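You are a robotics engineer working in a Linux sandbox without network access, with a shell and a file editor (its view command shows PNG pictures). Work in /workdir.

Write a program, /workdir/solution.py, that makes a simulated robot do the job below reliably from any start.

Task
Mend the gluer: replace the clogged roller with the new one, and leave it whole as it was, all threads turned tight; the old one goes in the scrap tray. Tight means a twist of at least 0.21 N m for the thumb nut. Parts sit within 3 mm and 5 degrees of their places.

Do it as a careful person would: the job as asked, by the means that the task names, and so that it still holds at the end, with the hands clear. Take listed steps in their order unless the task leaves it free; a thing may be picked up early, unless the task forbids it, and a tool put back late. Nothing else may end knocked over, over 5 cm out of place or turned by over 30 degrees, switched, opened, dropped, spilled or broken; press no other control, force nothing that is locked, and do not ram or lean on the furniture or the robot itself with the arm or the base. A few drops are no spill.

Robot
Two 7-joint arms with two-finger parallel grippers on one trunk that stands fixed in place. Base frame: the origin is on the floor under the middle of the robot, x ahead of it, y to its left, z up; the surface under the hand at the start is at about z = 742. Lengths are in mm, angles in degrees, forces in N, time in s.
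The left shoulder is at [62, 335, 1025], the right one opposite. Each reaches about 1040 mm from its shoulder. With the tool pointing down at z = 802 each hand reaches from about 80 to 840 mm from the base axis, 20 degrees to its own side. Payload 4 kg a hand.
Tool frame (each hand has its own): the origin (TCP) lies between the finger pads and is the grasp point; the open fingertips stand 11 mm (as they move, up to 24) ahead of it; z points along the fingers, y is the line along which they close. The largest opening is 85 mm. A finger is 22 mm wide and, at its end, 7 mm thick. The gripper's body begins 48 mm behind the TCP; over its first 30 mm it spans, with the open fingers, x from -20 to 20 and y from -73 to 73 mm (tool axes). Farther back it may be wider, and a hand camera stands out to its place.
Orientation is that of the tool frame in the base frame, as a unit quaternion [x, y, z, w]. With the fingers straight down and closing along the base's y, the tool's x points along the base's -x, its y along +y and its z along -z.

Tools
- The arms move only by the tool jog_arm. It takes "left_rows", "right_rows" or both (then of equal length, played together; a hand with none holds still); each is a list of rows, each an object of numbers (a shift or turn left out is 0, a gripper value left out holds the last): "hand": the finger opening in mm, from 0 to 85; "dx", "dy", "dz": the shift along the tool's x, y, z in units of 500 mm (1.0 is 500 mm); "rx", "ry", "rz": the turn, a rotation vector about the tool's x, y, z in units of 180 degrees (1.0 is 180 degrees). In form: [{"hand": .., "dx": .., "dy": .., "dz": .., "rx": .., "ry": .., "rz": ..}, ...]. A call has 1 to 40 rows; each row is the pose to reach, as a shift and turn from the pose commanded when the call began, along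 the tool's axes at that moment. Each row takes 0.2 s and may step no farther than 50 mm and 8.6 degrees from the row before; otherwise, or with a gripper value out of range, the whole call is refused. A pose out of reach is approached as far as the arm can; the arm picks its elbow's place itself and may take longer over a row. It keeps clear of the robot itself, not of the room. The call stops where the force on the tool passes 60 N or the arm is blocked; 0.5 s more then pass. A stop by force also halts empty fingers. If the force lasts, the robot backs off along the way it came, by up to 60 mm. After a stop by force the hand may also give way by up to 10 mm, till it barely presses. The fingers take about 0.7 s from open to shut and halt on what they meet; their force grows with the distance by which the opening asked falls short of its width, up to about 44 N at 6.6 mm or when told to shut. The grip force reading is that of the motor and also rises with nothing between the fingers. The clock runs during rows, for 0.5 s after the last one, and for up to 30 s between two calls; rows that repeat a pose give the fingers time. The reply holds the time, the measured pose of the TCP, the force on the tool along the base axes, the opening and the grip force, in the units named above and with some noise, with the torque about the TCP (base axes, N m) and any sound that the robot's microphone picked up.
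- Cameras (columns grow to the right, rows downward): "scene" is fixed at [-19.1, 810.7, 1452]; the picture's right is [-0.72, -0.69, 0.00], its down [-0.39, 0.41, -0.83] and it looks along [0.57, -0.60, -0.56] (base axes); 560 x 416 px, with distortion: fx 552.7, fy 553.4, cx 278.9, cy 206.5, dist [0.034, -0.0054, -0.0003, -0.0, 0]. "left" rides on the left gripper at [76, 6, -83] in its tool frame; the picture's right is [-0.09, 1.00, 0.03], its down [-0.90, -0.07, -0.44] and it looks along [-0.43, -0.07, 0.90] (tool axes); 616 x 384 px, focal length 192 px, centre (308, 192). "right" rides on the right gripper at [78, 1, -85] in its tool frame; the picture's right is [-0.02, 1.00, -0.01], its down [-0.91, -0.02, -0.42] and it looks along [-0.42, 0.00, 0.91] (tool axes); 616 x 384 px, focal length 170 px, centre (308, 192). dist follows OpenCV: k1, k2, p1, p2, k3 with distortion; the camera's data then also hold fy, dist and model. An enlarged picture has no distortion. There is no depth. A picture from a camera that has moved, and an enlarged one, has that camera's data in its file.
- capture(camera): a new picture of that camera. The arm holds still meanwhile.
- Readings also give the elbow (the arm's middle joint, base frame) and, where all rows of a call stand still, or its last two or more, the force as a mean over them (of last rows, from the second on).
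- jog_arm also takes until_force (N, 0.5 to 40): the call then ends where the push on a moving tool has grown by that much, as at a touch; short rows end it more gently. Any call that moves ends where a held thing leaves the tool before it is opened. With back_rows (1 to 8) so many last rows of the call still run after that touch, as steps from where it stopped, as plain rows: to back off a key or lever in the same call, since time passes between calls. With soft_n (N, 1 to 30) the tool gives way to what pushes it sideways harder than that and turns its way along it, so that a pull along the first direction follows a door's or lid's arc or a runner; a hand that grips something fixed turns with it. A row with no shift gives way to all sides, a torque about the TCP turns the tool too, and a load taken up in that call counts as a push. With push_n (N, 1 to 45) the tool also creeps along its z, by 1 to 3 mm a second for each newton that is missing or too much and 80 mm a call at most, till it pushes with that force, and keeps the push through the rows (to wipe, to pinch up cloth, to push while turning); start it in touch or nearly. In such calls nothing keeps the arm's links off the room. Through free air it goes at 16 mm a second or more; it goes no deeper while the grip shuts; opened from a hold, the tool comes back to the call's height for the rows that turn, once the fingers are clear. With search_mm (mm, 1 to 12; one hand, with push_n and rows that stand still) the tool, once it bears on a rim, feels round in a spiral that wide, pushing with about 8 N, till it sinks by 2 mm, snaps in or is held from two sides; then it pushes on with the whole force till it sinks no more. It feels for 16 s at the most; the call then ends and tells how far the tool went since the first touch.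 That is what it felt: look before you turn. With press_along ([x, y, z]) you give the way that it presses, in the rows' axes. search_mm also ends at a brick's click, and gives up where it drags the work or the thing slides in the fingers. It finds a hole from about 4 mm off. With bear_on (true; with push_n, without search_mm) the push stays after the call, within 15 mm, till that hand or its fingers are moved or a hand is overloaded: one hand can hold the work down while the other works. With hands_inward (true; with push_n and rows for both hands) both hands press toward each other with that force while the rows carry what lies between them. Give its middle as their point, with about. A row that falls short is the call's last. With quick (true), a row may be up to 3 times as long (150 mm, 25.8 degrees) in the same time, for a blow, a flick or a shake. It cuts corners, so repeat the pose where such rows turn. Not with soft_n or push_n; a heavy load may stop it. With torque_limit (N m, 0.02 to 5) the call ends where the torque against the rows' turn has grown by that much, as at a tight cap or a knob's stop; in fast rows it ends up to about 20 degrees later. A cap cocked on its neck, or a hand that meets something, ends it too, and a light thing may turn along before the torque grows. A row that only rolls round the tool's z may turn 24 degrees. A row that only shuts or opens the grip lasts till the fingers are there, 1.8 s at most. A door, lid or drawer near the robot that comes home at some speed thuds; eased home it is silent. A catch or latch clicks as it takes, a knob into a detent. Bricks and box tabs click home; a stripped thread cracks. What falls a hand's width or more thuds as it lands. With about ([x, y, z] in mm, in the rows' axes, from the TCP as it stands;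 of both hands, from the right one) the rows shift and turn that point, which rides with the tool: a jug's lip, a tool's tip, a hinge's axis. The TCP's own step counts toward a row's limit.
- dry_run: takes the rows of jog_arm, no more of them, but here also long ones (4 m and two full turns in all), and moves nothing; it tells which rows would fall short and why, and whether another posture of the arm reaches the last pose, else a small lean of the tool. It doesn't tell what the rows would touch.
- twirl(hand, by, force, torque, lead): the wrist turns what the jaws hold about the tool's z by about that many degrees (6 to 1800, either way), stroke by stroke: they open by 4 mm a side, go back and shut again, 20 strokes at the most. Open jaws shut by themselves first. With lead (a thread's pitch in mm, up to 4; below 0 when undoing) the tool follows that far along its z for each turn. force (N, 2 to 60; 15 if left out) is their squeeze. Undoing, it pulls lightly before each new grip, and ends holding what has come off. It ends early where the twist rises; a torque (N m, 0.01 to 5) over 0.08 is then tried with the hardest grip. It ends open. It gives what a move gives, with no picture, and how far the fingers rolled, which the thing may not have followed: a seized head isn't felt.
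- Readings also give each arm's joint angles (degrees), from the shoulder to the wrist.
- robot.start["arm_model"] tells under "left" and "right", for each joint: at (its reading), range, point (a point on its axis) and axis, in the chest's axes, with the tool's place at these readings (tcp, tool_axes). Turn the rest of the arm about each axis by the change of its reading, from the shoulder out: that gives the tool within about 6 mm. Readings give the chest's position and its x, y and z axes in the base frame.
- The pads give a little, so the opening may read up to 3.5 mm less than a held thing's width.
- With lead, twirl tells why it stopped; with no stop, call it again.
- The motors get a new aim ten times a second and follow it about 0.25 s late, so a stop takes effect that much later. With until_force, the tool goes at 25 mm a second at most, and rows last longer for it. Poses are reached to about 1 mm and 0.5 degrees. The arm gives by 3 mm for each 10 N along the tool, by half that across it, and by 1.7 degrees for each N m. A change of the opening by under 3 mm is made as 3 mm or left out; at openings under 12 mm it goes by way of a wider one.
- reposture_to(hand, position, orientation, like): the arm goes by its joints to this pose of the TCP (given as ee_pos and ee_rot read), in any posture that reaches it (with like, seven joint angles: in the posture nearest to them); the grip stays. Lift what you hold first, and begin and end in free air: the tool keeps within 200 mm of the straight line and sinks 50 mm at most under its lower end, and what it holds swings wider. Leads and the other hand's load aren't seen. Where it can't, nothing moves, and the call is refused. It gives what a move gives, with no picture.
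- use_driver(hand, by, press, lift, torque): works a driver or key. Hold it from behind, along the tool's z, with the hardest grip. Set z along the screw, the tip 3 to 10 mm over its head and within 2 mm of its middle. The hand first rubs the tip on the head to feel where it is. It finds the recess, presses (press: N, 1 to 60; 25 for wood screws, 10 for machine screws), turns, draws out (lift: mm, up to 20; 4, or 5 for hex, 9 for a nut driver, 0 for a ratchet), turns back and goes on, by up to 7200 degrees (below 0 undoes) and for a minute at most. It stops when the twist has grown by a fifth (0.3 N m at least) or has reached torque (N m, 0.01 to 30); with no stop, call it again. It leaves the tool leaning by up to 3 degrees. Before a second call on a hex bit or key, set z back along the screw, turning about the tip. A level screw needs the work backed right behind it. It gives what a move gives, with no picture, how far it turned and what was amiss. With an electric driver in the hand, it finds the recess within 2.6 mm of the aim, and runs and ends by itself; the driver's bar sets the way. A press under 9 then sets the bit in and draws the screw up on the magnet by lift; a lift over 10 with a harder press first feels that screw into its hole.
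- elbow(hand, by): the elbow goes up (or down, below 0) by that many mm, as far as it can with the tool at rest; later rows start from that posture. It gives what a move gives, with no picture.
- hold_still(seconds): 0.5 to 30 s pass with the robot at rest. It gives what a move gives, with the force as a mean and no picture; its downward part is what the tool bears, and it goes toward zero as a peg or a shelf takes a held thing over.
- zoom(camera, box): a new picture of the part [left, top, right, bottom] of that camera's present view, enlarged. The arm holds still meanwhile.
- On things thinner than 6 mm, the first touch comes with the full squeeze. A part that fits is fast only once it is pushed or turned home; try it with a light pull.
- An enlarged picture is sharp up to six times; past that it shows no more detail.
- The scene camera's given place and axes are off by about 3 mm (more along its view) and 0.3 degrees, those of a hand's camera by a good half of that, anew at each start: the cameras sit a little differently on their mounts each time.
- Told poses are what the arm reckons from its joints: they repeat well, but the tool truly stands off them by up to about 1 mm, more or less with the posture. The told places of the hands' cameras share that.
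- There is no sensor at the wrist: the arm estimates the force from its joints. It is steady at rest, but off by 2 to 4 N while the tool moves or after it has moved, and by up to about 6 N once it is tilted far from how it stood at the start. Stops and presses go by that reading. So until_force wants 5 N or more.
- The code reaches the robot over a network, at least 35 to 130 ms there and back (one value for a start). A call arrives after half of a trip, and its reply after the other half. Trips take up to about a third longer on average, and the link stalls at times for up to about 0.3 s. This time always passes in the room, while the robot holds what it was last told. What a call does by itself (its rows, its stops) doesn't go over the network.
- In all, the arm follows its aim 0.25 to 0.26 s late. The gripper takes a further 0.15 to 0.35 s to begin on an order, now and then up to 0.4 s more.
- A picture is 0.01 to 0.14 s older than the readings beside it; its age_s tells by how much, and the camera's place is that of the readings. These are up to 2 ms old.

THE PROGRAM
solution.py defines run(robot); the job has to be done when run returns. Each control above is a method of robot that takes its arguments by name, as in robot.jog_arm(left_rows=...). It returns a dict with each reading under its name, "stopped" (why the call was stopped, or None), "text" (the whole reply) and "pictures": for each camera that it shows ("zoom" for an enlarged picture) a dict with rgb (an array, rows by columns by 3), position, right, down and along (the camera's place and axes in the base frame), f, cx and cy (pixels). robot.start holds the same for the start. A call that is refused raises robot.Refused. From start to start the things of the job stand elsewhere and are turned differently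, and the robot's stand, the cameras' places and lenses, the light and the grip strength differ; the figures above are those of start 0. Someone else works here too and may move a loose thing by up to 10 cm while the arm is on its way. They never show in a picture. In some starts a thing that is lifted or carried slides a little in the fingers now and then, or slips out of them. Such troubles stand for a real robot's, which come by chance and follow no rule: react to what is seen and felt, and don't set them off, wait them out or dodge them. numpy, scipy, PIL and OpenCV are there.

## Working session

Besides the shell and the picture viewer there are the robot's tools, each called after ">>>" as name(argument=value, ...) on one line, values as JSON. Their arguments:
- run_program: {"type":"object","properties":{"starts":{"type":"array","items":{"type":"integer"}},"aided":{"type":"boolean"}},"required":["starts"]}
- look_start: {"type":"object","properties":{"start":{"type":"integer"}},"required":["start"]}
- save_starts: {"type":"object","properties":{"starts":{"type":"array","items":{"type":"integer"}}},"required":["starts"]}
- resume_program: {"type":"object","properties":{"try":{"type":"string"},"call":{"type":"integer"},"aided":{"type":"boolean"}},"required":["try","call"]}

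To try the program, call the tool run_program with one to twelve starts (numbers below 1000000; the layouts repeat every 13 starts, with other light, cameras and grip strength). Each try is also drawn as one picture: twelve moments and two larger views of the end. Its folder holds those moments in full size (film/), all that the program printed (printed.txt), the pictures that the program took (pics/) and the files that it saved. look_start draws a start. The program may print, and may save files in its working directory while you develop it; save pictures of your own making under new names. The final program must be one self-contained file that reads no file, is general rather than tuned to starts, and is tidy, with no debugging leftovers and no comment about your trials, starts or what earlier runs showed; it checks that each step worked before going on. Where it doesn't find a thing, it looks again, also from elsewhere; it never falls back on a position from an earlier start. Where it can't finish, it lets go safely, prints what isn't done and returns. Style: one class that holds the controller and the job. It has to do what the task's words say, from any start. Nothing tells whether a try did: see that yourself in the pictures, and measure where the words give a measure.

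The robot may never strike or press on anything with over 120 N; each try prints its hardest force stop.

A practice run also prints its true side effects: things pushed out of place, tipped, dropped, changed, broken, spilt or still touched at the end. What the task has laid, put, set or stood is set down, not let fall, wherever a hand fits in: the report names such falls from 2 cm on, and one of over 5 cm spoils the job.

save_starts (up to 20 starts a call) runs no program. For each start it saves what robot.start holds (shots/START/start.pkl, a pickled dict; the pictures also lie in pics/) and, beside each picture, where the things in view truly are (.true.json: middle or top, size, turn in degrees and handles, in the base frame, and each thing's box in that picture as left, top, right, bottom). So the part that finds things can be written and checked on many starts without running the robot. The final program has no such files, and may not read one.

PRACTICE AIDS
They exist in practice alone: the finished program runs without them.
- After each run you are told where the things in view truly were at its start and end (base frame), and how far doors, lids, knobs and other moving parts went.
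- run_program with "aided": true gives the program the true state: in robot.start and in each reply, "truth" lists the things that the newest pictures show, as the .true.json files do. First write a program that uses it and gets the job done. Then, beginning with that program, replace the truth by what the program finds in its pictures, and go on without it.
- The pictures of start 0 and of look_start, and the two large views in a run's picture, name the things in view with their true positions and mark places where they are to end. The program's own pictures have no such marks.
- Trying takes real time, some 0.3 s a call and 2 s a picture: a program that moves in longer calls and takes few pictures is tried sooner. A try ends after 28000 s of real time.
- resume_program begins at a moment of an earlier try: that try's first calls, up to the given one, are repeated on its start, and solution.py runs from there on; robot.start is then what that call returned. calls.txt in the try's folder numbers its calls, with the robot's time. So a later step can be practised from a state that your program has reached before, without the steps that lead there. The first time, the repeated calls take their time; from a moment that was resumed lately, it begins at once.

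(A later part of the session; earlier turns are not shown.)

>>> run_program(starts=[1,2,4,5,6,7,9,11], aided=true)

```text
start 1: the program ran to its end; ended at 41 s after 21 calls; force stops 0; side effects: none; picture: runs/012_start1/film.png
truly, at the start (base frame, mm): new roller middle [427.0, 155.0, 767.0], turned -86.0 degrees; pressure roller middle [601.0, 96.0, 837.0], turned -89.0 degrees; spacer block middle [603.0, 9.0, 816.0], turned -89.0 degrees; spacer block middle [600.0, 184.0, 816.0], turned 91.0 degrees; bridge bar middle [602.0, 96.0, 863.0], turned -89.0 degrees; thumb nut middle [649.0, 20.0, 865.0], turned -89.0 degrees; thumb nut middle [555.0, 173.0, 866.0], turned -146.0 degrees; clogged roller middle [602.0, 96.0, 794.0], turned -89.0 degrees; scrap tray top [717.0, -172.0, 750.0], turned -99.0 degrees; roller cradle middle [598.0, 421.0, 752.0], turned -63.0 degrees
truly, at the end (base frame, mm): new roller middle [427.0, 155.0, 767.0], turned -86.0 degrees; pressure roller middle [601.0, 96.0, 837.0], turned -89.0 degrees; spacer block middle [603.0, 9.0, 816.0], turned -89.0 degrees; spacer block middle [600.0, 184.0, 816.0], turned 91.0 degrees; bridge bar middle [602.0, 96.0, 863.0], turned -89.0 degrees; thumb nut middle [649.0, 20.0, 865.0], turned -89.0 degrees; thumb nut middle [555.0, 173.0, 866.0], turned -146.0 degrees; clogged roller middle [602.0, 96.0, 794.0], turned -89.0 degrees; scrap tray top [717.0, -172.0, 750.0], turned -99.0 degrees
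calls 21 clock 39.9 real 50 cpu 12

start 2: the program ran to its end; ended at 41 s after 21 calls; force stops 0; side effects: none; picture: runs/012_start2/film.png
truly, at the start (base frame, mm): new roller middle [572.0, 193.0, 760.0], turned 68.0 degrees; pressure roller middle [527.0, -100.0, 827.0], turned -91.0 degrees; spacer block middle [525.0, -191.0, 804.0], turned -91.0 degrees; spacer block middle [528.0, -8.0, 804.0], turned 89.0 degrees; bridge bar middle [527.0, -100.0, 854.0], turned -91.0 degrees; thumb nut middle [574.0, -181.0, 856.0], turned 33.0 degrees; thumb nut middle [481.0, -18.0, 856.0], turned 98.0 degrees; clogged roller middle [527.0, -100.0, 782.0], turned -91.0 degrees; scrap tray top [633.0, -402.0, 736.0], turned -72.0 degrees; scrap tray middle [633.0, -402.0, 751.0], turned -72.0 degrees
truly, at the end (base frame, mm): new roller middle [572.0, 193.0, 760.0], turned 68.0 degrees; pressure roller middle [527.0, -100.0, 827.0], turned -91.0 degrees; spacer block middle [525.0, -191.0, 804.0], turned -91.0 degrees; spacer block middle [528.0, -8.0, 804.0], turned 89.0 degrees; bridge bar middle [527.0, -100.0, 854.0], turned -91.0 degrees; thumb nut middle [574.0, -181.0, 856.0], turned 33.0 degrees; thumb nut middle [481.0, -18.0, 856.0], turned 98.0 degrees; clogged roller middle [527.0, -100.0, 782.0], turned -91.0 degrees; scrap tray top [633.0, -402.0, 736.0], turned -72.0 degrees; roller cradle middle [572.0, 193.0, 738.0], turned -112.0 degrees; leaflet middle [842.0, 106.0, 864.0], turned -83.0 degrees
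calls 21 clock 40.2 real 50 cpu 13

start 4: the program ran to its end; ended at 48 s after 27 calls; force stops 0; side effects: none; picture: runs/012_start4/film.png
truly, at the start (base frame, mm): new roller middle [520.0, 294.0, 758.0], turned 47.0 degrees; pressure roller middle [599.0, 37.0, 823.0], turned -88.0 degrees; spacer block middle [602.0, -52.0, 801.0], turned -88.0 degrees; spacer block middle [596.0, 125.0, 801.0], turned 92.0 degrees; bridge bar middle [599.0, 37.0, 848.0], turned -88.0 degrees; thumb nut middle [648.0, -39.0, 850.0], turned -88.0 degrees; thumb nut middle [550.0, 113.0, 850.0], turned -88.0 degrees; clogged roller middle [599.0, 37.0, 779.0], turned -88.0 degrees; scrap tray top [694.0, -273.0, 735.0], turned -92.0 degrees; roller cradle middle [520.0, 294.0, 736.0], turned -133.0 degrees; scrap tray middle [694.0, -273.0, 750.0], turned -92.0 degrees; leaflet middle [849.0, 356.0, 865.0], turned -77.0 degrees
truly, at the end (base frame, mm): new roller middle [520.0, 294.0, 758.0], turned 47.0 degrees; pressure roller middle [599.0, 37.0, 823.0], turned -88.0 degrees; bridge bar middle [599.0, 37.0, 848.0], turned -88.0 degrees; thumb nut middle [648.0, -39.0, 850.0], turned -88.0 degrees; clogged roller middle [599.0, 37.0, 779.0], turned -88.0 degrees; scrap tray top [694.0, -273.0, 735.0], turned -92.0 degrees; leaflet middle [849.0, 356.0, 865.0], turned -77.0 degrees; roller cradle middle [520.0, 294.0, 736.0], turned -133.0 degrees
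calls 27 clock 47.2 real 54 cpu 14

start 5: the program ran to its end; ended at 38 s after 20 calls; force stops 0; side effects: none; picture: runs/012_start5/film.png
truly, at the start (base frame, mm): new roller middle [522.0, 583.0, 773.0], turned -117.0 degrees; pressure roller middle [501.0, 214.0, 847.0], turned -89.0 degrees; spacer block middle [503.0, 118.0, 823.0], turned -89.0 degrees; spacer block middle [499.0, 310.0, 823.0], turned 91.0 degrees; bridge bar middle [502.0, 214.0, 875.0], turned -89.0 degrees; thumb nut middle [554.0, 131.0, 878.0], turned -29.0 degrees; thumb nut middle [450.0, 298.0, 877.0], turned -89.0 degrees; clogged roller middle [501.0, 214.0, 799.0], turned -89.0 degrees; scrap tray top [616.0, -89.0, 750.0], turned -80.0 degrees; scrap tray middle [616.0, -89.0, 763.0], turned -80.0 degrees; roller cradle middle [490.0, 460.0, 753.0], turned -126.0 degrees
truly, at the end (base frame, mm): new roller middle [522.0, 583.0, 773.0], turned -117.0 degrees; pressure roller middle [501.0, 214.0, 847.0], turned -89.0 degrees; spacer block middle [503.0, 118.0, 823.0], turned -89.0 degrees; spacer block middle [499.0, 310.0, 823.0], turned 91.0 degrees; bridge bar middle [502.0, 214.0, 875.0], turned -89.0 degrees; thumb nut middle [554.0, 131.0, 878.0], turned -29.0 degrees; thumb nut middle [450.0, 298.0, 877.0], turned -89.0 degrees; clogged roller middle [501.0, 214.0, 799.0], turned -89.0 degrees; scrap tray top [616.0, -89.0, 750.0], turned -80.0 degrees; roller cradle middle [490.0, 460.0, 753.0], turned -126.0 degrees; leaflet middle [793.0, 470.0, 884.0], turned -74.0 degrees; right punched insole middle [383.0, -689.0, 761.0], turned -87.0 degrees; insole rest middle [388.0, -688.0, 753.0], turned 1.0 degrees; right pegged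 last middle [572.0, -644.0, 784.0], turned 4.0 degrees; left pegged last middle [575.0, -739.0, 784.0], turned -2.0 degrees
calls 20 clock 37.6 real 46 cpu 13

start 6: the program ran to its end; ended at 46 s after 23 calls; force stops 0; side effects: none; picture: runs/012_start6/film.png
truly, at the start (base frame, mm): new roller middle [749.0, 264.0, 777.0], turned -119.0 degrees; pressure roller middle [651.0, -22.0, 843.0], turned -86.0 degrees; spacer block middle [657.0, -112.0, 821.0], turned -86.0 degrees; spacer block middle [645.0, 68.0, 821.0], turned 94.0 degrees; bridge bar middle [651.0, -22.0, 870.0], turned -86.0 degrees; thumb nut middle [704.0, -98.0, 872.0], turned -86.0 degrees; thumb nut middle [599.0, 54.0, 872.0], turned 143.0 degrees; clogged roller middle [651.0, -22.0, 798.0], turned -86.0 degrees; scrap tray top [763.0, -290.0, 753.0], turned -84.0 degrees
truly, at the end (base frame, mm): new roller middle [749.0, 264.0, 777.0], turned -119.0 degrees; pressure roller middle [651.0, -22.0, 843.0], turned -86.0 degrees; spacer block middle [657.0, -112.0, 821.0], turned -86.0 degrees; spacer block middle [645.0, 68.0, 821.0], turned 94.0 degrees; bridge bar middle [651.0, -22.0, 870.0], turned -86.0 degrees; thumb nut middle [704.0, -98.0, 872.0], turned -86.0 degrees; thumb nut middle [599.0, 54.0, 872.0], turned 143.0 degrees; clogged roller middle [651.0, -22.0, 798.0], turned -86.0 degrees; scrap tray top [763.0, -290.0, 753.0], turned -84.0 degrees; roller cradle middle [687.0, 235.0, 755.0], turned -117.0 degrees; leaflet middle [987.0, 311.0, 874.0], turned -83.0 degrees
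calls 23 clock 45.6 real 44 cpu 12

start 7: the program ran to its end; ended at 38 s after 20 calls; force stops 0; side effects: none; picture: runs/012_start7/film.png
truly, at the start (base frame, mm): new roller middle [558.0, 711.0, 771.0], turned -131.0 degrees; pressure roller middle [509.0, 411.0, 844.0], turned -97.0 degrees; spacer block middle [497.0, 312.0, 820.0], turned -97.0 degrees; spacer block middle [521.0, 510.0, 820.0], turned 83.0 degrees; bridge bar middle [510.0, 411.0, 873.0], turned -97.0 degrees; thumb nut middle [551.0, 317.0, 877.0], turned -159.0 degrees; thumb nut middle [469.0, 504.0, 876.0], turned -97.0 degrees; clogged roller middle [509.0, 411.0, 795.0], turned -97.0 degrees; scrap tray top [583.0, 90.0, 745.0], turned -113.0 degrees; scrap tray middle [583.0, 90.0, 759.0], turned -113.0 degrees; roller cradle middle [583.0, 738.0, 747.0], turned -131.0 degrees; leaflet middle [866.0, 651.0, 878.0], turned -103.0 degrees
truly, at the end (base frame, mm): new roller middle [558.0, 711.0, 771.0], turned -131.0 degrees; pressure roller middle [509.0, 411.0, 844.0], turned -97.0 degrees; spacer block middle [497.0, 312.0, 820.0], turned -97.0 degrees; spacer block middle [521.0, 510.0, 820.0], turned 83.0 degrees; bridge bar middle [510.0, 411.0, 873.0], turned -97.0 degrees; thumb nut middle [551.0, 317.0, 877.0], turned -159.0 degrees; thumb nut middle [469.0, 504.0, 876.0], turned -97.0 degrees; clogged roller middle [509.0, 411.0, 795.0], turned -97.0 degrees; scrap tray top [583.0, 90.0, 745.0], turned -113.0 degrees; roller cradle middle [583.0, 738.0, 747.0], turned -131.0 degrees; left pegged last middle [447.0, -544.0, 781.0], turned -10.0 degrees; right pegged last middle [459.0, -450.0, 781.0], turned -4.0 degrees; right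 punched insole middle [265.0, -467.0, 756.0], turned -95.0 degrees; leaflet middle [866.0, 651.0, 878.0], turned -103.0 degrees; insole rest middle [270.0, -467.0, 747.0], turned -7.0 degrees; left punched insole middle [245.0, -676.0, 756.0], turned -99.0 degrees
calls 20 clock 37.5 real 48 cpu 13

start 9: the program ran to its end; ended at 37 s after 20 calls; force stops 0; side effects: none; picture: runs/012_start9/film.png
truly, at the start (base frame, mm): new roller middle [675.0, 596.0, 755.0], turned 24.0 degrees; pressure roller middle [596.0, 359.0, 834.0], turned -84.0 degrees; spacer block middle [606.0, 261.0, 809.0], turned -84.0 degrees; spacer block middle [585.0, 456.0, 809.0], turned 96.0 degrees; bridge bar middle [596.0, 359.0, 862.0], turned -84.0 degrees; thumb nut middle [656.0, 278.0, 865.0], turned 119.0 degrees; thumb nut middle [536.0, 439.0, 866.0], turned 0.0 degrees; clogged roller middle [596.0, 359.0, 785.0], turned -84.0 degrees; scrap tray top [725.0, 98.0, 735.0], turned -74.0 degrees
truly, at the end (base frame, mm): new roller middle [675.0, 596.0, 755.0], turned 24.0 degrees; pressure roller middle [596.0, 359.0, 834.0], turned -84.0 degrees; spacer block middle [606.0, 261.0, 809.0], turned -84.0 degrees; spacer block middle [585.0, 456.0, 809.0], turned 96.0 degrees; bridge bar middle [596.0, 359.0, 862.0], turned -84.0 degrees; thumb nut middle [656.0, 278.0, 865.0], turned 119.0 degrees; thumb nut middle [536.0, 439.0, 866.0], turned 0.0 degrees; clogged roller middle [596.0, 359.0, 785.0], turned -84.0 degrees; scrap tray top [725.0, 98.0, 735.0], turned -74.0 degrees; roller cradle middle [558.0, 627.0, 738.0], turned -56.0 degrees; leaflet middle [903.0, 731.0, 868.0], turned -83.0 degrees; right punched insole middle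 [554.0, -551.0, 747.0], turned -82.0 degrees; insole rest middle [560.0, -550.0, 738.0], turned 6.0 degrees
calls 20 clock 36.7 real 49 cpu 13

start 11: the program ran to its end; ended at 38 s after 21 calls; force stops 0; side effects: none; picture: runs/012_start11/film.png
truly, at the start (base frame, mm): new roller middle [403.0, 372.0, 767.0], turned -32.0 degrees; pressure roller middle [547.0, 393.0, 842.0], turned -52.0 degrees; spacer block middle [606.0, 319.0, 819.0], turned -52.0 degrees; spacer block middle [489.0, 467.0, 819.0], turned 128.0 degrees; bridge bar middle [548.0, 393.0, 870.0], turned -52.0 degrees; thumb nut middle [638.0, 359.0, 873.0], turned -23.0 degrees; thumb nut middle [458.0, 428.0, 873.0], turned -6.0 degrees; clogged roller middle [548.0, 393.0, 795.0], turned -52.0 degrees; scrap tray top [800.0, 254.0, 747.0], turned -52.0 degrees
truly, at the end (base frame, mm): new roller middle [403.0, 372.0, 767.0], turned -32.0 degrees; pressure roller middle [547.0, 393.0, 842.0], turned -52.0 degrees; spacer block middle [606.0, 319.0, 819.0], turned -52.0 degrees; spacer block middle [489.0, 467.0, 819.0], turned 128.0 degrees; bridge bar middle [548.0, 393.0, 870.0], turned -52.0 degrees; thumb nut middle [638.0, 359.0, 873.0], turned -23.0 degrees; thumb nut middle [458.0, 428.0, 873.0], turned -6.0 degrees; clogged roller middle [548.0, 393.0, 795.0], turned -52.0 degrees; scrap tray top [800.0, 254.0, 747.0], turned -52.0 degrees
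calls 21 clock 37.3 real 49 cpu 13
```

```bash
cd /workdir; for R in $(ls -d runs/* | tail -8); do echo $R; sed -e 's/  */ /g' $R/log.txt | grep -v "survey ->\|find [sn]" | cut -d']' -f2-; done
```

```text
runs/012_start1
 calibrate [598. 96.4 750.9][-89. 0. 0.] scale 0.9994 sup 0.62 
 calibrate [602.2 96.4 748.4][-89. 0. 0.] scale 1.0070 sup 0.74 
 calibrate [599.3 90. 740.1][-89.1 0. -0. ] scale 1.0491 sup 0.53 
 calibrate [602.4 96.4 750. ][-88.9 0. 0. ] scale 1.0003 sup 0.72 mount [-1.71 2.36 0.01] [-0.12 0.17 -0.18]
 fit1 sight scrap tray reach 12 sup 0.65 d [-2.5 -1.79 -0.19 -0. 0. -0.09]
 find -> [ 717.7 -170.4 749.8][79.9 0. -0. ]
 fit2 sight new roller reach 12 sup 0.66 d [-1.09 1.34 0.1 0.08 0.1 3.71]
 find -> [427.7 155.5 770.8][-86.3 0.1 0.1]
runs/012_start11
 calibrate [545.9 396.7 753.2][-51.5 0. 0. ] scale 1.0524 sup 0.65 
 calibrate [547.9 393.9 749. ][-51.5 0. 0. ] scale 1.0683 sup 0.72 
 calibrate [547.9 393.9 748.8][-51.5 0. 0. ] scale 1.0689 sup 0.72 
 calibrate [548.1 393.7 747.1][-51.7 0. 0. ] scale 1.0735 sup 0.70 mount [ 0.46 3.87 -0.02] [0.11 0.05 0.22]
 fit1 sight scrap tray reach 12 sup 0.87 d [ 2.73 -0.76 0.23 0. 0. -1.87]
 find -> [799.3 253.1 747.4][-51.9 0. 0. ]
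 fit2 sight new roller reach 12 sup 0.67 d [-0.52 -0.18 0.72 0.02 -0.02 -2.36]
 find -> [403.5 371.8 770.1][-32.4 -0. 0. ]
runs/012_start2
 calibrate [527.3 -98.9 733.2][-90.8 0. 0. ] scale 1.0485 sup 0.74 
 calibrate [527.3 -98.9 733. ][-90.8 0. 0. ] scale 1.0491 sup 0.74 
 calibrate [527.3 -99. 738.1][-90.9 0. 0. ] scale 1.0432 sup 0.67 
 calibrate [527.2 -99. 732. ][-90.8 0. 0. ] scale 1.0517 sup 0.73 mount [ 0.33 2.24 -0. ] [ 0.08 -0.01 0.02]
 fit1 sight scrap tray reach 12 sup 0.95 d [ 2.57 0.51 -0.21 0. -0. -2.26]
 find -> [ 633.5 -397.2 731.8][-72.3 0. 0. ]
 fit2 sight new roller reach 12 sup 0.61 d [ 5.21 -1.59 5.85 -0.02 -0.03 -1.94]
 find -> [567.9 195.7 759.6][-111.9 -0. -0. ]
runs/012_start4
 calibrate [594.2 44.1 741.4][-87.9 -0. -0. ] scale 0.9786 sup 0.52 
 calibrate [597.7 35.8 728.5][-87.8 0. -0. ] scale 1.0195 sup 0.72 
 calibrate [591. 45.2 738.7][-89.8 -0. 0. ] scale 1.1140 sup 0.29 
 calibrate [597.6 35.8 729.1][-87.8 0. -0. ] scale 1.0165 sup 0.71 mount [-0.94 1. -0.12] [ 0.05 0.14 -0.07]
 fit1 sight scrap tray reach 12 sup 0.90 d [-1.8 -2.61 -0.34 -0. -0. -1.58]
 find -> [ 694.9 -260.4 728.8][-91.6 0. 0. ]
 fit2 sight new roller reach 12 sup 0.04 d [ 1.85 -0.01 -1.76 0.22 -3.32 0.85]
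 fit3 sight new roller reach 12 sup 0.02 d [-0.99 -0.46 -1.43 0.02 0.99 -0.53]
 fit4 sight new roller reach 12 sup 0.09 d [-22.15 -3.13 18.86 0.09 0.65 3.67]
 fit5 sight new roller reach 12 sup 0.64 d [10.57 -8.75 7.37 -0.16 0.14 6.58]
 find -> [518.3 291.9 757.5][46.6 0.2 -0.1]
runs/012_start5
 calibrate [501.7 214.9 750.7][-88.5 0. -0. ] scale 1.0801 sup 0.66 
 calibrate [501.7 214.9 750.5][-88.5 0. -0. ] scale 1.0807 sup 0.66 
 calibrate [501.7 214.9 750.3][-88.5 0. -0. ] scale 1.0812 sup 0.66 
 calibrate [501.4 214.9 745. ][-88.6 0. -0. ] scale 1.0991 sup 0.65 mount [1.68 0.57 0.03] [-0.16 0.09 0.06]
 fit1 sight scrap tray reach 12 sup 0.86 d [-6.76 4.02 -0.66 0. 0. 0.21]
 find -> [616.2 -86.8 744.4][-79.8 0. 0. ]
 fit2 sight new roller reach 12 sup 0.65 d [-3.73 1.39 3.23 0.07 -3.29 3.04]
 find -> [521.5 583.4 771. ][-117. -3.3 -0. ]
runs/012_start6
 calibrate [651.8 -21.1 752.5][-86.3 0. 0. ] scale 1.0275 sup 0.74 
 calibrate [651.8 -21.1 752.3][-86.3 0. 0. ] scale 1.0282 sup 0.74 
 calibrate [651.8 -21.1 752.1][-86.3 0. 0. ] scale 1.0289 sup 0.74 
 calibrate [652. -21.2 750.7][-86.2 0. 0. ] scale 1.0351 sup 0.70 mount [1.41 0.1 0.04] [-0.13 -0.13 -0.14]
 fit1 sight scrap tray reach 12 sup 0.63 d [-0.97 3.58 -0.16 -0. 0. -2.5 ]
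 find -> [ 761.7 -279.8 750.5][97.5 0. -0. ]
 fit2 sight new roller reach 12 sup 0.61 d [ 0.65 -0.6 4.58 0.01 -0.24 1.13]
 find -> [749.2 264.5 776.7][-118.9 -0.2 0. ]
runs/012_start7
 calibrate [512.1 416.9 737.1][-97.5 -0. 0. ] scale 1.0646 sup 0.35 
 calibrate [509.3 410.6 742.5][-96.9 0. -0. ] scale 1.1438 sup 0.71 
 calibrate [509.3 410.6 742.4][-96.9 0. -0. ] scale 1.1444 sup 0.71 
 calibrate [509.3 410.6 741.3][-96.9 0. 0. ] scale 1.1470 sup 0.72 mount [ 0.19 -0.63 0.03] [-0.12 -0.02 -0.07]
 fit1 sight scrap tray reach 12 sup 0.95 d [ 2.76 1.28 0.03 -0. 0. -2.67]
 find -> [584.6 90.6 741.3][-112.7 0. 0. ]
 fit2 sight new roller reach 12 sup 0.62 d [ 1.4 1.9 6.89 0.01 -0.06 -0.9 ]
 find -> [557.8 710.9 771.9][49.1 -0.1 0. ]
runs/012_start9
 calibrate [595.7 367.4 752.7][-84. -0. 0.] scale 1.0614 sup 0.59 
 calibrate [596.1 358.8 734.8][-84. 0. -0.] scale 1.1252 sup 0.75 
 calibrate [596.1 358.8 734.7][-84. 0. -0.] scale 1.1258 sup 0.75 
 calibrate [596.1 358.7 733.4][-83.8 0. -0. ] scale 1.1288 sup 0.73 mount [-0.33 1.92 -0. ] [ 0.2 0.16 -0.18]
 fit1 sight scrap tray reach 12 sup 0.71 d [ 4.31 2.71 -0.01 0. 0. -3.73]
 find -> [721.1 113.8 733.4][106.3 0. 0. ]
 fit2 sight new roller reach 12 sup 0.62 d [ 4.31 -1.91 0.01 -0.04 -0.04 3.63]
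 find -> [674.8 596.4 756.8][23.6 -0. -0. ]
```

```bash
cd /workdir && ls && wc -l src/*.py dev/*.py && cat mk.sh && cat src/00* src/10_geometry.py src/20_solids.py 2>/dev/null
```

```text
dev
mk.sh
pics
runs
shots
solution.py
src
start0
v
    95 src/10_geometry.py
   112 src/20_solids.py
   144 src/30_parts.py
   179 src/40_vision.py
    95 src/50_search.py
   162 src/60_arm.py
   147 src/70_look.py
    84 src/80_plan.py
   231 src/90_job.py
    70 dev/base.py
    50 dev/bundle.py
    10 dev/c1.py
    43 dev/c2.py
    33 dev/cal.py
    31 dev/col.py
    91 dev/debug.py
    26 dev/e1.py
    16 dev/e2.py
    20 dev/e3.py
    75 dev/e4.py
    67 dev/e5.py
    19 dev/e6.py
    35 dev/e7.py
    12 dev/ed.py
    38 dev/lib.py
    15 dev/m.py
    57 dev/pmodel.py
    20 dev/t1.py
    12 dev/t2.py
    14 dev/t3.py
    19 dev/top.py
    19 dev/x1.py
     2 dev/x2.py
  2043 total
#!/bin/sh
# mk.sh [final]: builds solution.py
cd /workdir
if [ "$1" = final ]; then cat src/*.py > solution.py; else cat src/*.py dev/debug.py $1 > solution.py; fi
python -c "import ast;ast.parse(open('solution.py').read())" && wc -l solution.py
"""Mends the bench gluer: takes it apart, swaps the clogged roller for the new one and builds it up again.

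Things are found by fitting solid models to the edges and colours in the pictures. Lengths are in mm, angles in
degrees, and a pose is a 4 x 4 matrix in the base frame.
"""
from functools import lru_cache
from itertools import product
from types import SimpleNamespace as Record

import cv2
import numpy as np
from scipy import ndimage
from scipy.spatial import ConvexHull
from scipy.spatial.transform import Rotation


# ---------------------------------------------------------------------------------------------------------- poses

DOWN = np.diag([1.0, -1.0, -1.0, 1.0])


def shift(x=0.0, y=0.0, z=0.0):
    pose = np.eye(4)
    pose[:3, 3] = x, y, z
    return pose


def turn(x=0.0, y=0.0, z=0.0):
    """The pose that turns by this rotation vector."""
    pose = np.eye(4)
    pose[:3, :3] = cv2.Rodrigues(np.radians([x, y, z]))[0]
    return pose


def stretch(x, y, z):
    return np.diag([x, y, z, 1.0])


def turn_about(point, vector):
    return shift(*point) @ turn(*vector) @ shift(*-np.asarray(point))


def rotation_of(pose):
    return Rotation.from_matrix(pose[:3, :3]).as_rotvec(degrees=True)


def inverse(pose):
    return np.linalg.inv(pose)


def apply(pose, points):
    return np.asarray(points, float) @ pose[:3, :3].T + pose[:3, 3]


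def unit(vectors):
    return vectors / np.maximum(np.linalg.norm(vectors, axis=-1, keepdims=True), 1e-12)


def length(vector):
    return float(np.linalg.norm(vector))


def wrap(angle, period=360.0):
    return (angle + period / 2) % period - period / 2


def heading(vector):
    return float(np.degrees(np.arctan2(vector[1], vector[0])))


def swing(start, end):
    """The shortest rotation vector that takes one direction into another."""
    axis = np.cross(start, end)
    return unit(axis) * np.degrees(np.arctan2(length(axis), np.dot(start, end)))


def level_frame(pose):
    """The upright frame with a pose's origin and heading."""
    return shift(*pose[:3, 3]) @ turn(z=heading(pose[:3, 0]))


def raised(pose, height):
    return shift(z=height) @ pose


def lean_and_yaw(tool):
    """Splits a tool's orientation into its lean from straight down and the heading of its x axis."""
    lean = swing(DOWN[:3, 2], tool[:3, 2])
    return lean, heading((turn(*-lean) @ tool)[:3, 0])


def tool_pose(position, yaw, lean=(0.0, 0.0, 0.0)):
    return shift(*position) @ turn(*lean) @ turn(z=yaw) @ DOWN


# --------------------------------------------------------------------------------------------------- solid models

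GREEN, BLUE, ORANGE, RED, BLACK, GREY, WOOD, PLAIN = range(8)


def loft(lower, upper, colour, fillet=0.0):
    """The convex solid between two polygons with equally many corners."""
    lower, upper = np.asarray(lower, float), np.asarray(upper, float)
    count = len(lower)
    after = np.roll(np.arange(count), -1)
    faces = [np.array([lower[i], lower[j], upper[j], upper[i]]) for i, j in enumerate(after)] + [lower, upper]
    corners = np.vstack([lower, upper])
    normals = unit(np.array([np.cross(face, np.roll(face, -1, axis=0)).sum(0) for face in faces]))
    middles = np.array([face.mean(0) for face in faces])
    normals *= np.sign(((middles - corners.mean(0)) * normals).sum(1))[:, None]
    edges = []
    for i, j in enumerate(after):
        edges += [(lower[i], lower[j], i, count), (upper[i], upper[j], i, count + 1), (lower[j], upper[j], i, j)]
    return Record(faces=faces, normals=normals, offsets=(normals * middles).sum(1), edges=edges, corners=corners,
                  colour=colour, fillet=fillet)


def ring(axis, level, polygon):
    return np.insert(np.asarray(polygon, float), axis, level, axis=1)


def prism(axis, span, polygon, colour, fillet=0.0):
    return loft(ring(axis, span[0], polygon), ring(axis, span[1], polygon), colour, fillet)


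def box(x, y, z, colour, fillet=0.0):
    return prism(2, z, [(x[0], y[0]), (x[1], y[0]), (x[1], y[1]), (x[0], y[1])], colour, fillet)


def circle(radius, sides):
    angles = np.arange(sides) * 2 * np.pi / sides
    return radius * np.column_stack([np.cos(angles), np.sin(angles)])


def turned(axis, span, radii, colour, centre=(0.0, 0.0), sides=32):
    """A cylinder (one radius) or a cone (two)."""
    ends = [ring(axis, level, circle(radius, sides) + centre) for level, radius in zip(span, np.resize(radii, 2))]
    return loft(*ends, colour)


def inside(solids, points, margin=0.0):
    within = np.zeros(len(points), bool)
    for solid in solids:
        within |= (points @ solid.normals.T < solid.offsets + margin).all(1)
    return within


def edge_samples(solids, spacing):
    """Rows of point, tangent, the two faces' normals and fillet along all edges that are not flush or buried."""
    rows = []
    for solid in solids:
        for start, end, first, second in solid.edges:
            count = max(1, round(length(end - start) / spacing))
            rest = np.r_[unit(end - start), solid.normals[first], solid.normals[second], solid.fillet]
            points = start + np.outer((np.arange(count) + 0.5) / count, end - start)
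            rows.append(np.hstack([points, np.tile(rest, (count, 1))]))
    rows = np.vstack(rows)
    point, first, second = rows[:, :3], rows[:, 6:9], rows[:, 9:12]
    cosine = (first * second).sum(1, keepdims=True)
    flush = np.zeros(len(rows), bool)
    for one, other in ((first, second), (second, first)):
        beyond = point + 0.2 * unit(other - cosine * one)
        flush |= inside(solids, beyond - 0.03 * one) & ~inside(solids, beyond + 0.03 * one)
    return rows[~flush | (cosine[:, 0] > 0.8)]


def face_samples(solids, spacing):
    """Rows of point, normal and colour, spread over the faces that have a telling colour."""
    random = np.random.default_rng(0)
    rows = [np.empty((0, 7))]
    for solid in solids:
        for face, normal in zip(solid.faces if solid.colour != PLAIN else [], solid.normals):
            area = length(np.cross(face, np.roll(face, -1, axis=0)).sum(0)) / 2
            count = int(area / spacing ** 2 + random.random())
            a, b = random.uniform(0.08, 0.92, (2, count, 1))
            p, q, r, s = face[np.arange(4) * len(face) // 4]
            points = (1 - b) * ((1 - a) * p + a * q) + b * ((1 - a) * s + a * r)
            rows.append(np.hstack([points, np.tile(np.r_[normal, solid.colour], (count, 1))]))
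    return np.vstack(rows)


def placed(solids, pose):
    return [loft(*(apply(pose, end) for end in solid.faces[-2:]), solid.colour, solid.fillet) for solid in solids]


def make_shape(solids, spacing, scale=1.0):
    solids = placed(solids, stretch(scale, scale, scale))
    return Record(solids=solids, edges=edge_samples(solids, spacing), faces=face_samples(solids, 3 * spacing),
                  corners=np.vstack([solid.corners for solid in solids]))


def hidden(bodies, eye, points):
    """Which points are hidden from the eye by any of the bodies, each a pair of shape and pose."""
    covered = np.zeros(len(points), bool)
    for shape, pose in bodies:
        back = inverse(pose)
        origin = apply(back, eye)
        rays = (apply(back, points) - origin).astype(np.float32)
        for solid in shape.solids:
            slope = rays @ solid.normals.T.astype(np.float32)
            slope[slope == 0] = 1e-9
            crossing = (solid.offsets - 0.15 - solid.normals @ origin).astype(np.float32) / slope
            covered |= np.where(slope < 0, crossing, 0).max(1, initial=0) < np.where(slope > 0, crossing, 1).min(
                1, initial=1)
    return covered
```

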